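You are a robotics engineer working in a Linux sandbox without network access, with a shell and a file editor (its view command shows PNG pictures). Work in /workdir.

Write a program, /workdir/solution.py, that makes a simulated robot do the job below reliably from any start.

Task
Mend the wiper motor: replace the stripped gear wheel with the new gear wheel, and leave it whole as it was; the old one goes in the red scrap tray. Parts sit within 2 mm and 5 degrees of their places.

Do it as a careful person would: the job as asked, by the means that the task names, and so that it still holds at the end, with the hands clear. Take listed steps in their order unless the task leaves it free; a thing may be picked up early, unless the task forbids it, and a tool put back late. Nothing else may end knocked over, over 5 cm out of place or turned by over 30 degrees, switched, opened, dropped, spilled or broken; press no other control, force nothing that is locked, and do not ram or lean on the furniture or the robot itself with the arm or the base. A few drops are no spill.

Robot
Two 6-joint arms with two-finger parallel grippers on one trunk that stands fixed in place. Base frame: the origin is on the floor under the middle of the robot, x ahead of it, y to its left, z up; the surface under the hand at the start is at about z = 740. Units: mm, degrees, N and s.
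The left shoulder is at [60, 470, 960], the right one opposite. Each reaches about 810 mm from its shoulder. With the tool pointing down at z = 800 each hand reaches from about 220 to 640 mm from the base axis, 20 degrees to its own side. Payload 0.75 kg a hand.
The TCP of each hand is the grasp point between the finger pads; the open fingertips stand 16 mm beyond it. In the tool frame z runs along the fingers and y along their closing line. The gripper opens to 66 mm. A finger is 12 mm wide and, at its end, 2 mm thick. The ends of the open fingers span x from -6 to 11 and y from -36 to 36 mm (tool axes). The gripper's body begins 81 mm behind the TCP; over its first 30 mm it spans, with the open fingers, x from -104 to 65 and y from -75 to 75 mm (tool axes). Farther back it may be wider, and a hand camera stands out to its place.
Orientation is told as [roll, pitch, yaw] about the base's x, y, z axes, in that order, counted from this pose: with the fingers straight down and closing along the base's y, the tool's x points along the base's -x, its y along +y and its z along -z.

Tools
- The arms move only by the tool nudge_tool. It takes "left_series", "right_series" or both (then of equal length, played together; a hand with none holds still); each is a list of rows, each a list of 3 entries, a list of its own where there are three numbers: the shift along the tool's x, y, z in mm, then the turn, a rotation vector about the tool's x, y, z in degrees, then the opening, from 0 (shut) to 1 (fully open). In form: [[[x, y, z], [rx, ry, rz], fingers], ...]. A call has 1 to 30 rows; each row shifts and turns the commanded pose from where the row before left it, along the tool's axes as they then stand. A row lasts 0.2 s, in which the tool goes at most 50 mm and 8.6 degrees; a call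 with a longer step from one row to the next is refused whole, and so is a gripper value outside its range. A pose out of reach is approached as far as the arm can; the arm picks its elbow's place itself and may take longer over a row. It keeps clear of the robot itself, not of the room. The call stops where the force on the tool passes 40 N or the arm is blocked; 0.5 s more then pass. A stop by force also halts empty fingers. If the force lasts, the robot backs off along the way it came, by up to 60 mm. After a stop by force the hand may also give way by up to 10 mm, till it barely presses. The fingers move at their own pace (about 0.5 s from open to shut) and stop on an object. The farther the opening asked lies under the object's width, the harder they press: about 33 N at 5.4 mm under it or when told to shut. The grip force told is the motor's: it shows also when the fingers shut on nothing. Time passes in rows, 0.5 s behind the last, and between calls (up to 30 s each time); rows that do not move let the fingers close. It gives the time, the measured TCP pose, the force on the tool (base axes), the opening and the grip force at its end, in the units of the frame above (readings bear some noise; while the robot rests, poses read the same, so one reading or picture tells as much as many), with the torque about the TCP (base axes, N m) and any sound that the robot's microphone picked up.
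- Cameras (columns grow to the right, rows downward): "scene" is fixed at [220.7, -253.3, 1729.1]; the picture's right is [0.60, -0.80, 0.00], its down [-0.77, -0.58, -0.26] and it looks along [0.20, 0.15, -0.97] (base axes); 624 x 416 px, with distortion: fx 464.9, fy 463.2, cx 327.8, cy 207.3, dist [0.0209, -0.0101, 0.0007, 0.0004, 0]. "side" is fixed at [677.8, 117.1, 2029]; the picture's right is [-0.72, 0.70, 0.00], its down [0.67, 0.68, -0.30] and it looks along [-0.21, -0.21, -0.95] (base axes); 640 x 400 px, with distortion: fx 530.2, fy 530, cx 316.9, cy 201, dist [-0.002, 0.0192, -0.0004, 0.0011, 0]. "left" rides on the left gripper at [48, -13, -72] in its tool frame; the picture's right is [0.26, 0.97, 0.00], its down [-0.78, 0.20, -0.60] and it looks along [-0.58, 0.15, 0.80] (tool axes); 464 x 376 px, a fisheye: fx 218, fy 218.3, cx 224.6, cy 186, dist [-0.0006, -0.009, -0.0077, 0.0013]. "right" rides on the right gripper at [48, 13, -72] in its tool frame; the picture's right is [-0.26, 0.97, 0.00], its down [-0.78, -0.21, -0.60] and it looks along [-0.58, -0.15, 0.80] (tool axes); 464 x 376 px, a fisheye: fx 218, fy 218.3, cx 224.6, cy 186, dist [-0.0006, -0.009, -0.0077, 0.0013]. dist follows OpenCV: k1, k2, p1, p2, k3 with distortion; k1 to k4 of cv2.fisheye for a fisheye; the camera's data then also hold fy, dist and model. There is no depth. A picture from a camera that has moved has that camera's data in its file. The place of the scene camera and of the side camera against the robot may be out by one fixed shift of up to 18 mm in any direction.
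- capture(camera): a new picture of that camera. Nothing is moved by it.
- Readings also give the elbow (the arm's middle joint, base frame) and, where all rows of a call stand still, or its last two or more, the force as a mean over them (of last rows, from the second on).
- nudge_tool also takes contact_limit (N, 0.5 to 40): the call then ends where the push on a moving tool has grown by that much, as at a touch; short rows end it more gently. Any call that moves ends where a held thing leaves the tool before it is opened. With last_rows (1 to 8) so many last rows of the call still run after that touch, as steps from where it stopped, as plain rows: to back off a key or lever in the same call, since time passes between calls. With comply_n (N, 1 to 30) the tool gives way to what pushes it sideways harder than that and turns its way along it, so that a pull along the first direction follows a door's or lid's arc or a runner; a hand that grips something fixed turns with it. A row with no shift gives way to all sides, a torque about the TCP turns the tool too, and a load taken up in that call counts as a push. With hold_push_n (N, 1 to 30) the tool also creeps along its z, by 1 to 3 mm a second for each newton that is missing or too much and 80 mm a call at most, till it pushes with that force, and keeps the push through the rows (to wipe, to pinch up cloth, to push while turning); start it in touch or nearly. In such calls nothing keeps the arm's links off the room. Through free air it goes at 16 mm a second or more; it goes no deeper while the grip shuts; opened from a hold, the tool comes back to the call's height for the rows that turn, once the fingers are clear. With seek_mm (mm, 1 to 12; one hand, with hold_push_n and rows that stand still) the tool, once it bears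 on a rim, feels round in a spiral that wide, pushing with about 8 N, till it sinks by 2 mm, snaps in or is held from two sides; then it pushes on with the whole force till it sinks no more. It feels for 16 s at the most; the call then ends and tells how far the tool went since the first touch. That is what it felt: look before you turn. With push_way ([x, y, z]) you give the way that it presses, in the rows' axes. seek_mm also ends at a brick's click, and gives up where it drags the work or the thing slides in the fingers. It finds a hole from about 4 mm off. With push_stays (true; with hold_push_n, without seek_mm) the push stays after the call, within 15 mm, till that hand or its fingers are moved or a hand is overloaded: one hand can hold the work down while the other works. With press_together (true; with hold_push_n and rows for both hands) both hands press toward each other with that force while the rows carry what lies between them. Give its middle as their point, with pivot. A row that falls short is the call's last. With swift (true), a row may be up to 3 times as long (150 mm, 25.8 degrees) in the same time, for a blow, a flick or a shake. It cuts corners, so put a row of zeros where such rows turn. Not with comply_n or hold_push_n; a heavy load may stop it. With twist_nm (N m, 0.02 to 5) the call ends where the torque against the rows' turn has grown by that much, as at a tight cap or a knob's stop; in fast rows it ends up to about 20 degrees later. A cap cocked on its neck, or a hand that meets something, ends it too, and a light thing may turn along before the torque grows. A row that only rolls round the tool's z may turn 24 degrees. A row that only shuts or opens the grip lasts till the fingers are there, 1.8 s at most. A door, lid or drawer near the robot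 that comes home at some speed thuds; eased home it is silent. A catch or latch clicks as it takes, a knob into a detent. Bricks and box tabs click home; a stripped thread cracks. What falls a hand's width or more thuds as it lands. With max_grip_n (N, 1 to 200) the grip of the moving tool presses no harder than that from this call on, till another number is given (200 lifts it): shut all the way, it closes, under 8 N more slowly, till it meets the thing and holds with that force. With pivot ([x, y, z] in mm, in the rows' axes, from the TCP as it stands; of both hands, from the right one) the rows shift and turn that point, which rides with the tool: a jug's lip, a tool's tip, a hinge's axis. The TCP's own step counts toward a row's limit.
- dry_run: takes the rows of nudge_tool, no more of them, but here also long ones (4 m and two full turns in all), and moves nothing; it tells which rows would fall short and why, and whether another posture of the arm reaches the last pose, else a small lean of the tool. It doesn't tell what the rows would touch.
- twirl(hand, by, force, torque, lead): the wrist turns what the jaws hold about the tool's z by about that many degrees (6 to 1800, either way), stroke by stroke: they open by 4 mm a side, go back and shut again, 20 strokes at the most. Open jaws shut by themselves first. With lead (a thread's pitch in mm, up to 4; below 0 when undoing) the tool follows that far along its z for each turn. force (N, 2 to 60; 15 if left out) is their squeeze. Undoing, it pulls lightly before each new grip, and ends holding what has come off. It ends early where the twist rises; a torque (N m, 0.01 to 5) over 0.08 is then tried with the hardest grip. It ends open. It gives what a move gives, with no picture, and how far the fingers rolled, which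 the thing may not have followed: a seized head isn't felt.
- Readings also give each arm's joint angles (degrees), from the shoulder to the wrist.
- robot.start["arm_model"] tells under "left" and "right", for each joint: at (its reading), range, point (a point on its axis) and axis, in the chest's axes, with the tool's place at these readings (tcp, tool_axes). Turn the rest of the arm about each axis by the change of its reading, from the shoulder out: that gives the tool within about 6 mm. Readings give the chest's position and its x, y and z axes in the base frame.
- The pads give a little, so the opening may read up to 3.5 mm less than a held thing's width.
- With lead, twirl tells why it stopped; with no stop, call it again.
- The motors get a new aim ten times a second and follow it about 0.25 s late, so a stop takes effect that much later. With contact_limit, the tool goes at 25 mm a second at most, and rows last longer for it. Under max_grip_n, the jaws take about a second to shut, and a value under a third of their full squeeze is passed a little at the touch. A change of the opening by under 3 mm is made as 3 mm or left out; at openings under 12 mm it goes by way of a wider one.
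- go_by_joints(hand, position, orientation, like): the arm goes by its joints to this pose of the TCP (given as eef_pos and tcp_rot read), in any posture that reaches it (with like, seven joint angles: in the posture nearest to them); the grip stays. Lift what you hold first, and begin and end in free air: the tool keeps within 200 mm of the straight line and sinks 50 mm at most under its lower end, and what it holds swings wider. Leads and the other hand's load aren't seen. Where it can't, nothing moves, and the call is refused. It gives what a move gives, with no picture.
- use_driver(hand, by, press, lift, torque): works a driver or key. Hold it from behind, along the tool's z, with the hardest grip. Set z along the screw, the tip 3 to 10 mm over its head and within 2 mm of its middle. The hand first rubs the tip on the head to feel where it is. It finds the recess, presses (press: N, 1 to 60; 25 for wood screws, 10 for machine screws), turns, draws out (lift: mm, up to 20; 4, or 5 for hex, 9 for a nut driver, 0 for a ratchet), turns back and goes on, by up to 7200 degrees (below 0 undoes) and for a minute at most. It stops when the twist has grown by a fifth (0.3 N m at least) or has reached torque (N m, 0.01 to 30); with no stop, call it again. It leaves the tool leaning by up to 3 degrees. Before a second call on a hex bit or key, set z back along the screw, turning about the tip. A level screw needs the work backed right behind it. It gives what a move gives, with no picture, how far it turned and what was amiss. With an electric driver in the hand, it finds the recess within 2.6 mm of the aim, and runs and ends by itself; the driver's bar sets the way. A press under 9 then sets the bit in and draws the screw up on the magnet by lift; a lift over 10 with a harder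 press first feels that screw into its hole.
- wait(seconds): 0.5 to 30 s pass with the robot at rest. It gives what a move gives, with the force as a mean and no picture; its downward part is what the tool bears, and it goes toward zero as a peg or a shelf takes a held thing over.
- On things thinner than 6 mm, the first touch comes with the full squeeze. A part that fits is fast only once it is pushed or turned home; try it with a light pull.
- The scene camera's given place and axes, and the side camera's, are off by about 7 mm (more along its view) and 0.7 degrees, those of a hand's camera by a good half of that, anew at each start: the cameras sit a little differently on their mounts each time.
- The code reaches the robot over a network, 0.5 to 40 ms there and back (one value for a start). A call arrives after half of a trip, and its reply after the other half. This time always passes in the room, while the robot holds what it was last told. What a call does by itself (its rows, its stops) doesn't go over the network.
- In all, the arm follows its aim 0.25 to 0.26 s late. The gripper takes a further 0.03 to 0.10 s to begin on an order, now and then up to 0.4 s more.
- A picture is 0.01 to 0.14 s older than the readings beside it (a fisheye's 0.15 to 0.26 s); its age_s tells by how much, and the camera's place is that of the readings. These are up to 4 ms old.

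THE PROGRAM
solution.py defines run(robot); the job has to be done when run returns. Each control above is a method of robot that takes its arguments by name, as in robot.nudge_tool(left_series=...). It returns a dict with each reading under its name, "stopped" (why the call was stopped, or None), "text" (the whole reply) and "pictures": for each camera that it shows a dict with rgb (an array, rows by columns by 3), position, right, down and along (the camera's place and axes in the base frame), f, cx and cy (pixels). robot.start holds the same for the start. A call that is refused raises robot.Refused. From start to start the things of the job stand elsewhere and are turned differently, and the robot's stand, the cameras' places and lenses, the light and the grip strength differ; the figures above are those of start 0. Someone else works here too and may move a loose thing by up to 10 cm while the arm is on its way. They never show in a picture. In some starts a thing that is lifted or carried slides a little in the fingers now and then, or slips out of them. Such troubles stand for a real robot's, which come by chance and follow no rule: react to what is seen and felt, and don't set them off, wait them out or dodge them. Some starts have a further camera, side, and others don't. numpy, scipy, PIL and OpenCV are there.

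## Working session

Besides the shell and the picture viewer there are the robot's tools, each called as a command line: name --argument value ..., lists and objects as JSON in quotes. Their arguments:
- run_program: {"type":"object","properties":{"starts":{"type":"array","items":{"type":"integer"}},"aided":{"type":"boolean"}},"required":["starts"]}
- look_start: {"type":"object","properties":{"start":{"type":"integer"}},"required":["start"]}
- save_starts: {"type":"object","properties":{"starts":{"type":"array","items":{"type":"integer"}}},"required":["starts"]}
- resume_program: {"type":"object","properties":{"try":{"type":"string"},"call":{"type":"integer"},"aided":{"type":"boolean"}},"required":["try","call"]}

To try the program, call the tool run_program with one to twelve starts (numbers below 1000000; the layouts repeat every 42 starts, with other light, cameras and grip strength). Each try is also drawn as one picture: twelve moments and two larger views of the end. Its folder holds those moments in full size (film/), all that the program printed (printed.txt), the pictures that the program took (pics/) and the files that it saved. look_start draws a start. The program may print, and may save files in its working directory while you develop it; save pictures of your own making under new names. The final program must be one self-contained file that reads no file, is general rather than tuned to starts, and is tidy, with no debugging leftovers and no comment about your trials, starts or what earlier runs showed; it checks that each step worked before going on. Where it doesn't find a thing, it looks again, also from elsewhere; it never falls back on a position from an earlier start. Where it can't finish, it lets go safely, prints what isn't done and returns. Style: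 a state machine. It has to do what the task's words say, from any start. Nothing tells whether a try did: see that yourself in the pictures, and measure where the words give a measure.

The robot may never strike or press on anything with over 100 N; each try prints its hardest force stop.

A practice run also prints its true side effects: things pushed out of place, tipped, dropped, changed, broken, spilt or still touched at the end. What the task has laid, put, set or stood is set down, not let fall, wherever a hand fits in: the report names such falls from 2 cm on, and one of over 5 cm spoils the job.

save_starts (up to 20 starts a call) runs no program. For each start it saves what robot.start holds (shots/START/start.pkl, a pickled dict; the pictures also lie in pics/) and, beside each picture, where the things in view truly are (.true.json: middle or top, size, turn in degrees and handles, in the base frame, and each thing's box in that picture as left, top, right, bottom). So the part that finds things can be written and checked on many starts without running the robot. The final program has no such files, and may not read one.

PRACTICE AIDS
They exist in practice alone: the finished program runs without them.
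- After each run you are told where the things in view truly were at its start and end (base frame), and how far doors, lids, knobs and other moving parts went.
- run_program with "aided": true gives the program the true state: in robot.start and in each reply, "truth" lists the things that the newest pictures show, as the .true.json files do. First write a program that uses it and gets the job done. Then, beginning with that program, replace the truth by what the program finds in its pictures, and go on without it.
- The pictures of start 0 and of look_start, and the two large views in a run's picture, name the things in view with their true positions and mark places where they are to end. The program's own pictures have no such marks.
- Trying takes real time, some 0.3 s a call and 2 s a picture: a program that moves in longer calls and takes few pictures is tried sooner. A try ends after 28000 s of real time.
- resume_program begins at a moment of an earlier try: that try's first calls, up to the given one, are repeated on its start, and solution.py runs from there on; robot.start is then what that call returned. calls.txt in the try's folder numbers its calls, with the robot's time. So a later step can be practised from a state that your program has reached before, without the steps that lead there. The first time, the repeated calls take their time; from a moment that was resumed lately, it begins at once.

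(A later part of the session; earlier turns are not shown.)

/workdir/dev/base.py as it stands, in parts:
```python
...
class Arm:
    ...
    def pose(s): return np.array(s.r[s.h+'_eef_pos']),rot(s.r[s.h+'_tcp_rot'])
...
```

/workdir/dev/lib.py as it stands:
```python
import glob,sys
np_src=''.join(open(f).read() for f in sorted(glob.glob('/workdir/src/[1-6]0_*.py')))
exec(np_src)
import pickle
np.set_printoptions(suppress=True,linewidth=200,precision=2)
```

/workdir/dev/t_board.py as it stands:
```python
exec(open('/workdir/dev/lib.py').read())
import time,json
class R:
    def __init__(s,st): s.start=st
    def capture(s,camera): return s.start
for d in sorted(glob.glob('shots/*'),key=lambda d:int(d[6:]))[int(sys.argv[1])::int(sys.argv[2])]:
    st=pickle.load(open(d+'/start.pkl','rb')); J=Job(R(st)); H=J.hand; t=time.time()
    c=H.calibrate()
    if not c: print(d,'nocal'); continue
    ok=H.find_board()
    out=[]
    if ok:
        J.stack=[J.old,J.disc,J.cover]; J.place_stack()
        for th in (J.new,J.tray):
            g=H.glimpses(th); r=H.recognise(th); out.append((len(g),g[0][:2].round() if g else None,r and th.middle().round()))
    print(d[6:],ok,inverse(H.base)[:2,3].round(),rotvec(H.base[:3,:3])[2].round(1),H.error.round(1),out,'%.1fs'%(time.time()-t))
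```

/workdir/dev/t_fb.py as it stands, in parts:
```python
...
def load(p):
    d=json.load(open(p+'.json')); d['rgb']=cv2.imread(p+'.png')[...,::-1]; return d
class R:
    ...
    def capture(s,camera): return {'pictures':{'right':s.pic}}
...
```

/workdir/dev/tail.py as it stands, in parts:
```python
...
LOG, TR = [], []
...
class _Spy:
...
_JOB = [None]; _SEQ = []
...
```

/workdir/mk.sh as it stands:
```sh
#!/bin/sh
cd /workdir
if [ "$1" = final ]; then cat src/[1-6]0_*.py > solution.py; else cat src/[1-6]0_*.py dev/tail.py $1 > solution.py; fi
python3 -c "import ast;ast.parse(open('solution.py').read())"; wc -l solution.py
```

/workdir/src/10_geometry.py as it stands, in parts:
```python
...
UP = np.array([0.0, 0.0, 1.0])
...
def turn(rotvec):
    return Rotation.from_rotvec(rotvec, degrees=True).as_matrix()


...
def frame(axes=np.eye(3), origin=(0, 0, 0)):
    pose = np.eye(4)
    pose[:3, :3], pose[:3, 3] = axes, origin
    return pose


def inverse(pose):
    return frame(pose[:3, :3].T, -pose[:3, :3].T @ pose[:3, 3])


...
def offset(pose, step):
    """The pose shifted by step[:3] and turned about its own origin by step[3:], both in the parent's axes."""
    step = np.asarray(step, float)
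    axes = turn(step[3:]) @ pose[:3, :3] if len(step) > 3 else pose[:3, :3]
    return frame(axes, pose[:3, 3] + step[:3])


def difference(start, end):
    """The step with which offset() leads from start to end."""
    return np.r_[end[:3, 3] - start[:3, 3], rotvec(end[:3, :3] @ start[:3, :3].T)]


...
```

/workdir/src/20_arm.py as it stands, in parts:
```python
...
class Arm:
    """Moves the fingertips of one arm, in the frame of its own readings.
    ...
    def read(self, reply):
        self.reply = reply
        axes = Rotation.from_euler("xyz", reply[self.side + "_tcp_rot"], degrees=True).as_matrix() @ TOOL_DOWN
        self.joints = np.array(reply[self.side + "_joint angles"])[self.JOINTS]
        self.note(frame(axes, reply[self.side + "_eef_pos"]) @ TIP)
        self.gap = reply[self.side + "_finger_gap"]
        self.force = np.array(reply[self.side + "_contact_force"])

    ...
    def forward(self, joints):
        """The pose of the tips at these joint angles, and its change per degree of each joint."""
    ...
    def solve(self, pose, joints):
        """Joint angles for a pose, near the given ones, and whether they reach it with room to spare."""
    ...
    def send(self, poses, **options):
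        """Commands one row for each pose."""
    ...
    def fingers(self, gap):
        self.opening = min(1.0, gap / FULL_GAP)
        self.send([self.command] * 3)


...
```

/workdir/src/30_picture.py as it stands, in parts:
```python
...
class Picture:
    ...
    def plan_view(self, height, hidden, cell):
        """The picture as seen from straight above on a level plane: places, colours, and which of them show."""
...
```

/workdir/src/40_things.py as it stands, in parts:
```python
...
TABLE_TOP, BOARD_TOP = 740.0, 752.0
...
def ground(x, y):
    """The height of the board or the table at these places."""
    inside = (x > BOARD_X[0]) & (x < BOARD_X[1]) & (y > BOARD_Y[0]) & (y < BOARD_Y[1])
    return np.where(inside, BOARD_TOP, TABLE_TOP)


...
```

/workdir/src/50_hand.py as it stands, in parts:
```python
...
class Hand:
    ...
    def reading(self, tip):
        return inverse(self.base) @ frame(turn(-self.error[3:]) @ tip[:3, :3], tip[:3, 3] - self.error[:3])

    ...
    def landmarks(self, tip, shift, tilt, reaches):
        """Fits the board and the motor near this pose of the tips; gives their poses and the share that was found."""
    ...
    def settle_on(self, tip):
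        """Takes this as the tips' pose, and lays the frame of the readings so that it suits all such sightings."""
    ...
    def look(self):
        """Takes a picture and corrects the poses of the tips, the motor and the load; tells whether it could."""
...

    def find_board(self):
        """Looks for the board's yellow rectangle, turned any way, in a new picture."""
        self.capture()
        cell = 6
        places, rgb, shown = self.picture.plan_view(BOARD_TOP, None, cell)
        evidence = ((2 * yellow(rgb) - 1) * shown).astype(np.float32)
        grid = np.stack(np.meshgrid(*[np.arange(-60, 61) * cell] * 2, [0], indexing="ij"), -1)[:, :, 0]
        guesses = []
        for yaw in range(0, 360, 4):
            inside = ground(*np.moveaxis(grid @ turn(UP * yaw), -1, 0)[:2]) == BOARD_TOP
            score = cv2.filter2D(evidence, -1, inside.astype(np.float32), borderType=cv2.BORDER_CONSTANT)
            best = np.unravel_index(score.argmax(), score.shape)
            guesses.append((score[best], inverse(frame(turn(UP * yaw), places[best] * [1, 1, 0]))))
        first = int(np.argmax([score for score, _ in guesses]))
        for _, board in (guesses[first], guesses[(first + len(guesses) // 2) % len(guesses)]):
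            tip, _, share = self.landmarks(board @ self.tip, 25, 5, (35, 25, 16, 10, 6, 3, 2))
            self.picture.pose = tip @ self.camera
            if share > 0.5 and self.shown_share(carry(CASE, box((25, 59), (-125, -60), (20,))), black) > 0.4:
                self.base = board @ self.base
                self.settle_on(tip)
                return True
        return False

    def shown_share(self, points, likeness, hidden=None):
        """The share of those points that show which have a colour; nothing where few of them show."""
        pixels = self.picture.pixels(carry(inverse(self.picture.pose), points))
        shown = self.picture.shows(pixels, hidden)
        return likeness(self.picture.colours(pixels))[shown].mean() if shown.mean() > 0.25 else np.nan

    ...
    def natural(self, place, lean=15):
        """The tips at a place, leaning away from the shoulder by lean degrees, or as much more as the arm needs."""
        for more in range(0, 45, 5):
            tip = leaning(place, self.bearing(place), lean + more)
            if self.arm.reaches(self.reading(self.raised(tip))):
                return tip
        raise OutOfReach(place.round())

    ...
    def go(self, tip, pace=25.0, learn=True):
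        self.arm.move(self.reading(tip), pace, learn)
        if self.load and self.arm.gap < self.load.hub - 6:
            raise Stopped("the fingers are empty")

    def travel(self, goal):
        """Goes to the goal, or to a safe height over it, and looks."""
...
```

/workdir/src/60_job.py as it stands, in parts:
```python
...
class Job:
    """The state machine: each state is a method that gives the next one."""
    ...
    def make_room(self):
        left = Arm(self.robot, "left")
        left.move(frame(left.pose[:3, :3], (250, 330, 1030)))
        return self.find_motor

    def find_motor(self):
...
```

```bash
cd /workdir && cat runs/010_start0/printed.txt; cat runs/010_start0/calls.txt | awk 'NR%14==3' | head -20 | tr '\n' ';'
```

```text
zero           [ 0.08 -0.07  0.11  0.02  0.01 -0.01] [ 0.12  0.18  0.17  0.05  0.03  0.03]
y0.001         [ 0.03  0.00  0.03  0.00  0.00  0.00] [ 0.05  0.03  0.05  0.00  0.00  0.00]
y0.04          [ 0.01 -0.01 -0.00  0.00  0.00  0.00] [ 0.03  0.07  0.01  0.00  0.00  0.00]
y0.1           [-0.02  0.02 -0.01 -0.00 -0.00 -0.01] [ 0.04  0.03  0.04  0.01  0.00  0.03]
y0.3           [ 0.05  0.38  0.03  0.00  0.00  0.02] [ 0.07  0.45  0.14  0.01  0.00  0.06]
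y1.0           [ 0.02  1.10 -0.06 -0.00 -0.00 -0.01] [ 0.14  0.48  0.12  0.01  0.00  0.03]
y.3+z          [-0.01 -0.16  0.04  0.00  0.01  0.01] [ 0.08  0.30  0.09  0.01  0.03  0.03]
y.1x3          [ 0.04 -0.39  0.07  0.01  0.01 -0.00] [ 0.17  0.44  0.13  0.03  0.03  0.00]
y.03x10        [-0.02 -0.08 -0.02 -0.01  0.01  0.01] [ 0.05  0.09  0.04  0.03  0.03  0.03]
y+5-5          [ 0.05  0.03  0.05 -0.00  0.01 -0.00] [ 0.18  0.31  0.16  0.02  0.03  0.06]
y+5-5slow      [-0.03 -0.02  0.04  0.00 -0.01  0.01] [ 0.24  0.92  0.23  0.06  0.07  0.08]
x.3            [ 0.52 -0.03  0.57  0.00  0.05 -0.00] [ 0.59  0.09  0.55  0.00  0.09  0.00]
x-.3           [-0.44  0.01 -0.50 -0.00 -0.05  0.00] [ 0.34  0.12  0.41  0.04  0.05  0.00]
z.3            [-0.13 -0.02 -0.01  0.00 -0.02  0.00] [ 0.12  0.06  0.06  0.00  0.04  0.00]
z1             [-0.01  0.04  0.88 -0.00 -0.01  0.00] [ 0.19  0.12  0.50  0.00  0.05  0.00]
rz.1           [ 0.03  0.03  0.13 -0.01  0.01  0.13] [ 0.40  0.19  0.16  0.05  0.11  0.21]
rz.04          [-0.04  0.01  0.07  0.00 -0.00  0.04] [ 0.07  0.04  0.05  0.01  0.04  0.08]
y.3lim         [ 0.07  0.25  0.08 -0.00  0.01  0.02] [ 0.07  0.37  0.08  0.02  0.03  0.04]
3 8.6 s nudge_tool;17 18.6 s nudge_tool;31 28.5 s nudge_tool;45 38.5 s nudge_tool;59 48.4 s nudge_tool;73 58.4 s nudge_tool;87 69.0 s nudge_tool;101 87.2 s nudge_tool;115 104.2 s nudge_tool;129 138.1 s nudge_tool;143 157.3 s nudge_tool;157 185.4 s nudge_tool;171 195.4 s nudge_tool;185 205.3 s nudge_tool;199 215.3 s nudge_tool;213 225.3 s nudge_tool;227 235.5 s nudge_tool;241 245.5 s nudge_tool;
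```

```bash
cd /workdir && cat > dev/t_k3.py <<'EOF'
exec(open('/workdir/dev/lib.py').read())
np.set_printoptions(suppress=True,precision=2,linewidth=220,sign=' ',floatmode='fixed')
class R: start=pickle.load(open('shots/0/start.pkl','rb'))
A=Arm(R,'right'); D=pickle.load(open('runs/010_start0/D.pkl','rb'))
for tag in ('y0.3','y1.0','y+5-5slow','x.3','z1','rz.1','rz.04'):
    q=np.array([A.solve(p,[49,30,70,0,60,0])[0] for p in D[tag]]); d=np.diff(q,axis=0)
    print(tag)
    for j in range(6):
        if np.abs(d[:,j]).max()>0.045: print('  ',j,d[:,j])
EOF
python3 dev/t_k3.py
```

```text
y0.3
   0 [ 0.00  0.01  0.05  0.01  0.02  0.03  0.01  0.14  0.01  0.04 -0.00  0.02  0.16]
   1 [ 0.00  0.01  0.00 -0.01 -0.00  0.01 -0.01 -0.05  0.02  0.01 -0.01 -0.00 -0.02]
   2 [ 0.00 -0.04  0.04  0.04 -0.02  0.00  0.04  0.03 -0.03 -0.01  0.04  0.04  0.05]
   3 [ 0.00 -0.00 -0.04 -0.00 -0.00 -0.01 -0.00 -0.04 -0.00 -0.04  0.03 -0.01 -0.07]
   5 [ 0.00  0.01  0.16  0.01  0.02  0.03  0.01  0.16  0.01  0.15 -0.11  0.03  0.29]
y1.0
   0 [ 0.01  0.14  0.11  0.10  0.17  0.16  0.15  0.14  0.03  0.17  0.01  0.17  0.14]
   1 [-0.01  0.03 -0.01 -0.02  0.05 -0.07  0.06 -0.02  0.01  0.02 -0.01 -0.03 -0.00]
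   2 [ 0.02 -0.08  0.02  0.01 -0.13  0.09 -0.06  0.03 -0.01 -0.03  0.02  0.03 -0.01]
   3 [-0.00 -0.07 -0.03 -0.03 -0.05 -0.05 -0.04 -0.04 -0.01 -0.05 -0.00 -0.02 -0.04]
   4 [-0.01  0.05 -0.01  0.01  0.08 -0.01  0.00 -0.01  0.01  0.02 -0.01 -0.00  0.02]
   5 [ 0.01  0.27  0.12  0.10  0.19  0.18  0.16  0.15  0.03  0.18  0.01  0.07  0.16]
y+5-5slow
   0 [ 0.06  0.01 -0.10  0.03  0.06 -0.05 -0.10  0.10 -0.01  0.11 -0.13 -0.03  0.11]
   1 [ 0.03 -0.03  0.02  0.03 -0.09  0.02  0.05  0.04 -0.00 -0.00 -0.03  0.08 -0.06]
   2 [-0.09  0.02  0.09 -0.09  0.21 -0.05 -0.16 -0.01  0.00 -0.03  0.08 -0.15  0.12]
   3 [-0.01  0.02 -0.08 -0.01  0.06  0.01 -0.06  0.06  0.03 -0.06  0.03 -0.07  0.05]
   4 [ 0.16 -0.09 -0.01  0.06 -0.22  0.03  0.12 -0.03 -0.00  0.04 -0.14  0.18 -0.16]
   5 [ 0.06 -0.09 -0.06  0.03  0.13 -0.05 -0.17  0.16 -0.12  0.23 -0.14 -0.09  0.18]
x.3
   1 [-0.01  0.01 -0.01  0.06 -0.03 -0.03 -0.03 -0.01  0.05 -0.03  0.01  0.04 -0.07]
   2 [ 0.04 -0.07  0.11  0.00  0.07  0.12  0.35  0.04  0.18  0.06  0.01  0.26  0.24]
   4 [-0.03  0.16 -0.10 -0.06 -0.04 -0.08 -0.02 -0.03 -0.14 -0.04 -0.02 -0.21 -0.07]
   5 [ 0.11 -0.03  0.00 -0.00  0.00 -0.00 -0.01 -0.01  0.01  0.00  0.00  0.01 -0.03]
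z1
   1 [-0.03  0.04  0.01  0.12  0.06  0.03  0.16  0.15  0.02  0.19  0.10  0.05  0.09]
   2 [-0.01 -0.01  0.02 -0.00  0.03  0.06  0.03 -0.01 -0.01 -0.02 -0.02  0.09 -0.06]
   4 [-0.06 -0.23 -0.03 -0.22 -0.09 -0.19 -0.19 -0.14 -0.01 -0.07 -0.08 -0.14 -0.03]
rz.1
   1 [ 0.08  0.00  0.02  0.02 -0.02  0.03  0.01  0.04  0.00  0.01  0.04  0.02 -0.01]
   2 [-0.07  0.03  0.04 -0.00  0.07 -0.10  0.02 -0.01  0.00 -0.03 -0.05 -0.01  0.05]
   3 [ 0.00  0.01  0.04  0.00 -0.03  0.01 -0.00  0.18  0.00 -0.03 -0.03  0.00 -0.01]
   4 [-0.01 -0.04 -0.26 -0.02 -0.05  0.08 -0.03  0.26  0.00  0.01  0.01 -0.00 -0.05]
   5 [-0.00 -0.03  0.19 -0.01  0.12 -0.03  0.00  0.09  0.00  0.11  0.12 -0.01  0.77]
rz.04
   1 [ 0.02  0.01  0.03  0.00  0.02  0.00 -0.05  0.02  0.07  0.01  0.05  0.02  0.00]
   2 [-0.03  0.01 -0.05  0.00 -0.03  0.00  0.13 -0.02 -0.13  0.01 -0.07 -0.01  0.00]
   4 [ 0.01 -0.02  0.02  0.00  0.01  0.00 -0.18 -0.00  0.16 -0.01  0.02 -0.00  0.00]
   5 [ 0.01  0.00 -0.00  0.00  0.01  0.00  0.26  0.01 -0.01  0.12  0.01 -0.01  0.00]
```

```bash
cd /workdir && tail -32 runs/009_start0/solution.py; head -c 2500 runs/009_start0/printed.txt
```

```text
    A=Arm(robot,'right'); D=[]
    def nat(p,lean=15):
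        a=np.array(p)-A.shoulder; return leaning(p,np.degrees(np.arctan2(a[1],a[0])),lean)
    def rec(tag): D.append((tag,A.reply['time'],A.solve(A.command,A.joints)[0],A.joints.copy(),np.array(A.reply['right_joint angles'])[A.JOINTS],A.force))
    def goq(q,n=1,hold=0):
        q0=A.solve(A.command,A.joints)[0]
        A.send([A.forward(q0+(q-q0)*(i+1)/n)[0] for i in range(n)]+[A.forward(q)[0]]*hold)
    def Q(p,lean=15): return A.solve(nat(p,lean),A.joints)[0]
    def loop(q,tag):
        goq(q,10,3)
        for s in (1,-1):
            goq(q-s*np.array([1,3,2,2,2,2]),4,3); goq(q,8,6); rec(tag+('+' if s>0 else '-'))
    A.move(nat([427,-41,900])); q=Q([427,-41,900])
    loop(q,'ref0')
    rng=np.random.default_rng(0)
    for k in range(3):
        for i in range(4): goq(q+rng.uniform(-1,1,6)*[10,0,0,15,0,40]+[0,-10,15,0,0,0],8)
        loop(q,'refbig')
    for k in range(2):
        for i in range(4):
            A.send([A.forward(q+rng.uniform(-1,1,6)*0.1)[0] for j in range(30)])
        loop(q,'refsmall')
    for s in (1,-1):
        goq(q-s*np.array([1,3,2,2,2,2]),4,6); goq(q+s*np.array([.5,1,1,1,1,1]),1); rec('step')
        for i in range(6): goq(q+s*np.array([.5,1,1,1,1,1]),1); rec('step')
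    goq(q,4,4)
    amp=np.array([.6,2,1.2,1.2,1,1])
    for v in list(np.arange(0,1,.1))+list(np.arange(1,-1,-.1))+list(np.arange(-1,.6,.1)): goq(q+v*amp,1,2); rec('stair')
    for p,l in (([427,9,850],15),([427,-41,850],15),([330,-180,850],15),([240,-300,850],15),([500,-260,870],15),([350,60,850],20),([300,-170,960],0),([427,-41,850],30)):
        loop(Q(p,l),'post')
    loop(q,'refend')
    pickle.dump(D,open('D.pkl','wb'))
```

```bash
cd /workdir && python3 - <<'EOF'
s=open('src/50_hand.py').read()
a=s.index('    def find_board(self):'); b=s.index('    def shown_share(')
s=s[:a]+'''    def find_board(self):
        """Looks for the yellow board with the black motor on it, turned any way, in a new picture."""
        self.capture()
        cell = 6
        layers = []
        for height, likeness in ((BOARD_TOP, yellow), (BOARD_TOP + 45, black)):
            places, rgb, shown = self.picture.plan_view(height, None, cell)
            layers.append(((likeness(rgb) - 0.2) * shown).astype(np.float32))
        grid = np.stack(np.meshgrid(*[np.arange(-60, 61) * cell] * 2, [0], indexing="ij"), -1)[:, :, 0]
        guesses = []
        for yaw in range(0, 360, 4):
            x, y, _ = np.moveaxis(grid @ turn(UP * yaw), -1, 0)
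            motor = (np.hypot(x, y) < 34) | ((np.abs(x - 42) < 27) & (np.abs(y + 91) < 40))
            score = sum(cv2.filter2D(layer, -1, shape.astype(np.float32), borderType=cv2.BORDER_CONSTANT)
                        for layer, shape in zip(layers, ((ground(x, y) == BOARD_TOP) & ~motor, 3 * motor)))
            best = np.unravel_index(score.argmax(), score.shape)
            guesses.append((score[best], inverse(frame(turn(UP * yaw), places[best] * [1, 1, 0]))))
        board = max(guesses, key=lambda guess: guess[0])[1]
        tip, _, share = self.landmarks(board @ self.tip, 25, 5, (35, 25, 16, 10, 6, 3, 2))
        if share > 0.5:
            self.base, self.sightings = board @ self.base, []
            self.settle_on(tip)
        self.picture.pose = self.tip @ self.camera
        return share > 0.5

'''+s[b:]
open('src/50_hand.py','w').write(s)
EOF
python3 dev/t_fb.py 2>/dev/null | head -4
(python3 dev/t_board.py 0 2 > /tmp/b0 &  python3 dev/t_board.py 1 2 > /tmp/b1; wait); cat /tmp/b0 /tmp/b1 | sort -n | cut -c1-75 | awk '{printf "%s\n",$0}' | grep -vc True;  cat /tmp/b0 /tmp/b1 | sort -n | grep -v '^[0-9]* True' | cut -c1-60
cat > dev/exp4.py <<'EOF'
def run(robot):
    np.set_printoptions(suppress=True,precision=2,linewidth=220,sign=' ',floatmode='fixed')
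    job=Job(_Spy(robot)); _JOB[0]=job
    job.make_room(); job.find_motor()
    H=job.hand; A=H.arm; D=[]
    A.fingers(0)
    H.travel(H.natural(np.array([0.,0,860])))
    q=A.joints.copy()+[0.1,.3,.4,.6,-.4,0]
    def rows(qs): A.send([A.forward(x)[0] for x in qs])
    back=np.array([-.7,-3.4,-1,-1.2,1.4,-1.2])
    def ramp_(a,b,n): return [a+(b-a)*(k+1)/n for k in range(n)]
    up=A.solve(offset(A.forward(q)[0],UP*35),q)[0]-q
    amp=np.array([.5,2,1,1,1,1]); qc=q+[-.1,-1.3,-.2,0,0,0]
    pats={'j1':[q+back]*3+[q]*3,'j3':[q+back]*3+ramp_(q+back,q,3)+[q]*2,'j8':[q+back]*3+ramp_(q+back,q,8)+[q]*2,
      'big1':[q+2*back]*3+[q]*3,'big4':[q+2*back]*3+ramp_(q+2*back,q,4)+[q]*2,
      'up1':[q+up]*3+[q]*3,'up5':[q+up]*3+ramp_(q+up,q,5)+[q]*2,
      'dith':[qc+amp*a for a in (-2,2,-1.7,1.5,-1.3,1.1,-.9,.8,-.7,.6,-.5,.4,-.3,0)]}
    for tag,p in pats.items():
        P=[];Q=[]
        for i in range(9):
            rows(p); P.append(difference(A.forward(q)[0],A.pose)); Q.append(q-A.joints)
        P=np.array(P)[1:];Q=np.array(Q)[1:]
        print(tag.ljust(5),'sd',P.std(0,ddof=1)[:3],'q sd',Q.std(0,ddof=1),'lead',Q.mean(0))
    def cmd(q,tag,n=1,hold=6):
        q0=A.solve(A.command,A.joints)[0]
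        A.send([A.forward(q0+(q-q0)*k/n)[0] for k in range(1,n+1)]+[A.forward(q)[0]]*hold)
        D.append(dict(tag=tag,qc=q.copy(),q=A.joints.copy(),F=A.force.copy(),T=np.array(A.reply['right_wrist_torque']),pose=A.pose,J=A.forward(A.joints)[1]))
    H.travel(H.natural(np.array([-70.,70,850])))
    H.go(H.natural(np.array([-70.,70,765])),10); H.look()
    tip=H.natural(np.array([-70.,70,753]))
    q=A.solve(H.reading(tip),A.joints)[0]+[0,.4,.2,.6,-.4,0]
    J=A.forward(q)[1]
    try:
        for F in (0,4,8,12,16,20,24,16,8,0):
            tau=np.degrees(J[:3]).T@np.array([0,0,-F])/1000
            cmd(q+tau/np.array([5,5,5,1.5,1.5,1]),f'press{F}',2)
            print(F,D[-1]['qc']-D[-1]['q'],tau,A.force,A.pose[:3,3])
    except Stopped as e: print(e)
    pickle.dump(D,open('D.pkl','wb')); open('trace.txt', 'w').write('\n'.join(TR) + '\n')
EOF
./mk.sh dev/exp4.py
```

```text
True [ 0.07  2.88  2.36 -0.18  0.01  0.21]
[-103.98 -135.98  949.99] 0.7204301075268817
True
y1 [208.49 191.8  102.61] 0.141 0.293 0.040
2
shots/12 nocal
shots/177 nocal
1307 solution.py
```

run_program --starts '[0,2]' --aided true

```text
start 0: the program ran to its end; ended at 235 s after 97 calls; force stops 0; side effects: wm board is still touched; picture: runs/012_start0/film.png
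truly, at the start (base frame, mm): new gear wheel middle [321.0, -183.0, 779.0], turned -94.0 degrees; gear case cover middle [427.0, -41.0, 805.0], turned -90.0 degrees; scrap top [507.0, -265.0, 756.0], turned -90.0 degrees; red scrap tray middle [507.0, -265.0, 767.0], turned -90.0 degrees; wiper motor middle [442.0, -87.0, 778.0], turned -90.0 degrees; yellow work board middle [452.0, -60.0, 761.0], turned -90.0 degrees
truly, at the end (base frame, mm): new gear wheel middle [321.0, -183.0, 779.0], turned -94.0 degrees; gear case cover middle [427.0, -41.0, 805.0], turned -90.0 degrees; scrap top [507.0, -265.0, 756.0], turned -90.0 degrees; yellow work board middle [452.0, -60.0, 761.0], turned -90.0 degrees; wiper motor middle [442.0, -87.0, 778.0], turned -90.0 degrees; red scrap tray middle [507.0, -265.0, 767.0], turned -90.0 degrees; wiper motor leaflet middle [751.0, -102.0, 873.0], turned -93.0 degrees
j1    sd [ 0.57  1.11  1.42] q sd [ 0.11  0.28  0.36  0.18  0.31  0.20] lead [ 0.15  0.33  0.33  0.69 -0.33 -0.02]
j3    sd [ 0.81  0.80  0.90] q sd [ 0.10  0.14  0.25  0.17  0.22  0.20] lead [ 0.07  0.35  0.18  0.67 -0.17 -0.20]
j8    sd [ 0.64  0.43  1.09] q sd [ 0.09  0.14  0.16  0.14  0.13  0.17] lead [ 0.08  0.48  0.17  0.73 -0.19 -0.30]
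big1  sd [ 0.82  0.79  0.92] q sd [ 0.05  0.34  0.49  0.11  0.36  0.21] lead [ 0.09  0.62  0.10  0.83 -0.24 -0.16]
big4  sd [ 0.78  0.67  0.40] q sd [ 0.09  0.17  0.28  0.19  0.17  0.18] lead [ 0.03  0.78 -0.13  0.77 -0.18 -0.26]
up1   sd [ 0.91  0.79  1.25] q sd [ 0.07  0.09  0.29  0.05  0.17  0.13] lead [-0.14  0.68 -0.09  0.55 -0.23 -0.57]
up5   sd [ 0.75  0.65  1.21] q sd [ 0.04  0.12  0.25  0.03  0.14  0.11] lead [-0.13  0.85 -0.44  0.52  0.00 -0.61]
dith  sd [ 0.73  1.09  2.05] q sd [ 0.11  0.18  0.26  0.14  0.19  0.23] lead [-0.28  1.08 -0.75  0.81  0.06 -0.81]
0 [-0.30  0.92 -0.72  1.48 -0.08 -1.31] [ 0.00  0.00  0.00  0.00  0.00  0.00] [ 0.10 -0.60  8.80] [ 354.91   27.62  757.50]
4 [-0.31  1.35 -0.41  1.46  0.03 -1.33] [ 0.00  2.32  1.26 -0.04  0.21 -0.00] [-1.10 -2.90  9.50] [ 354.91   27.82  757.50]
8 [-0.22  1.86 -0.27  1.11  0.34 -1.01] [ 0.00  4.64  2.51 -0.08  0.43 -0.00] [  1.80   1.20  16.70] [ 354.98   27.87  757.50]
12 [-0.23  2.34 -0.04  1.09  0.49 -1.02] [ 0.00  6.96  3.77 -0.12  0.64 -0.00] [  1.80   3.10  15.90] [ 354.88   27.87  757.50]
16 [-0.24  2.84  0.08  1.10  0.82 -1.15] [ 0.00  9.28  5.03 -0.16  0.85 -0.00] [  2.70   3.60  21.30] [ 354.90   27.90  757.40]
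20 [-0.28  3.28  0.41  1.23  0.82 -1.31] [ 0.00 11.60  6.28 -0.20  1.07 -0.00] [  3.50   4.10  21.60] [ 354.80   27.76  757.40]
24 [-0.29  3.75  0.64  1.21  0.97 -1.32] [ 0.00 13.92  7.54 -0.24  1.28 -0.01] [  5.40   6.70  23.30] [ 354.70   27.76  757.40]
16 [-0.29  2.83  0.15  1.30  0.58 -1.45] [ 0.00  9.28  5.03 -0.16  0.85 -0.00] [  3.90   3.70  17.70] [ 354.59   27.43  757.40]
8 [-0.30  1.89 -0.28  1.36  0.13 -1.46] [ 0.00  4.64  2.51 -0.08  0.43 -0.00] [  1.70   1.30  14.10] [ 354.47   27.31  757.50]
0 [-0.30  0.96 -0.77  1.45 -0.17 -1.58] [ 0.00  0.00  0.00  0.00  0.00  0.00] [-1.20 -3.50  6.20] [ 354.57   27.31  757.60]

start 2: the program ran to its end; ended at 235 s after 97 calls; force stops 0; side effects: wm board is still touched; picture: runs/012_start2/film.png
truly, at the start (base frame, mm): new gear wheel middle [330.0, -309.0, 779.0], turned -136.0 degrees; gear case cover middle [427.0, -41.0, 805.0], turned -90.0 degrees; scrap top [507.0, -265.0, 756.0], turned -90.0 degrees; wiper motor middle [442.0, -87.0, 778.0], turned -90.0 degrees; yellow work board middle [452.0, -60.0, 761.0], turned -90.0 degrees; red scrap tray middle [507.0, -265.0, 767.0], turned -90.0 degrees
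truly, at the end (base frame, mm): new gear wheel middle [330.0, -309.0, 779.0], turned -135.0 degrees; gear case cover middle [427.0, -41.0, 805.0], turned -90.0 degrees; scrap top [507.0, -265.0, 756.0], turned -90.0 degrees; yellow work board middle [452.0, -60.0, 761.0], turned -90.0 degrees; wiper motor middle [442.0, -87.0, 778.0], turned -90.0 degrees; red scrap tray middle [507.0, -265.0, 767.0], turned -90.0 degrees
j1    sd [ 1.28  0.51  0.77] q sd [ 0.12  0.13  0.24  0.07  0.14  0.14] lead [ 0.15  0.24  0.57  0.42 -0.45 -0.01]
j3    sd [ 0.79  0.79  1.54] q sd [ 0.10  0.18  0.22  0.11  0.26  0.16] lead [ 0.16  0.48 -0.14  0.38  0.01  0.09]
j8    sd [ 0.65  0.61  1.14] q sd [ 0.06  0.12  0.17  0.11  0.09  0.09] lead [ 0.22  0.43 -0.06  0.33  0.01  0.22]
big1  sd [ 1.19  1.11  1.21] q sd [ 0.12  0.20  0.41  0.16  0.29  0.15] lead [ 0.24  0.23  0.27  0.30 -0.26  0.40]
big4  sd [ 1.36  0.67  0.60] q sd [ 0.12  0.18  0.32  0.10  0.22  0.14] lead [ 0.06  0.09  0.05  0.43  0.14 -0.06]
up1   sd [ 0.81  0.95  2.24] q sd [ 0.02  0.15  0.35  0.03  0.25  0.08] lead [-0.14 -0.28  0.45  0.43 -0.06 -0.38]
up5   sd [ 0.48  0.55  0.91] q sd [ 0.02  0.13  0.18  0.06  0.04  0.06] lead [-0.14  0.02  0.24  0.45 -0.13 -0.52]
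dith  sd [ 0.79  1.11  2.28] q sd [ 0.12  0.26  0.25  0.09  0.22  0.17] lead [-0.25  0.19  0.33  0.62  0.02 -0.35]
0 [-0.24  0.10  0.81  0.72 -0.29 -0.17] [ 0.00  0.00  0.00  0.00  0.00  0.00] [-0.50 -1.30 11.60] [ 354.62   36.37  754.01]
4 [-0.23  0.59  0.96  0.71  0.03 -0.16] [ 0.00  2.32  1.26 -0.02  0.23 -0.00] [ 0.40 -0.70 15.60] [ 354.74   36.40  753.91]
8 [-0.24  1.07  1.19  0.70  0.19 -0.17] [ 0.00  4.65  2.52 -0.03  0.45 -0.00] [  1.50   0.50  15.30] [ 354.64   36.40  753.91]
12 [-0.25  1.54  1.42  0.69  0.35 -0.18] [ 0.00  6.97  3.78 -0.05  0.68 -0.00] [-0.30 -0.70 16.50] [ 354.54   36.40  753.91]
16 [-0.24  1.94  1.80  0.63  0.34 -0.04] [ 0.00  9.30  5.04 -0.07  0.90 -0.00] [-0.30 -0.40 17.70] [ 354.52   36.37  753.81]
20 [-0.27  2.40  2.06  0.78  0.49 -0.20] [ 0.00 11.62  6.29 -0.08  1.13 -0.00] [  3.10   5.90  23.80] [ 354.54   36.36  753.71]
24 [-0.24  2.86  2.31  0.61  0.65 -0.04] [ 0.00 13.95  7.55 -0.10  1.35 -0.00] [  2.80   3.60  26.80] [ 354.52   36.37  753.71]
16 [-0.27  1.94  1.81  0.79  0.33 -0.20] [ 0.00  9.30  5.04 -0.07  0.90 -0.00] [  0.20   1.60  19.30] [ 354.54   36.36  753.81]
8 [-0.27  1.02  1.31  0.82  0.02 -0.20] [ 0.00  4.65  2.52 -0.03  0.45 -0.00] [  0.30   1.90  15.40] [ 354.54   36.36  753.91]
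0 [-0.26  0.12  0.78  0.86 -0.27 -0.58] [ 0.00  0.00  0.00  0.00  0.00  0.00] [-2.60 -2.60  9.80] [ 354.63   36.27  754.01]
```

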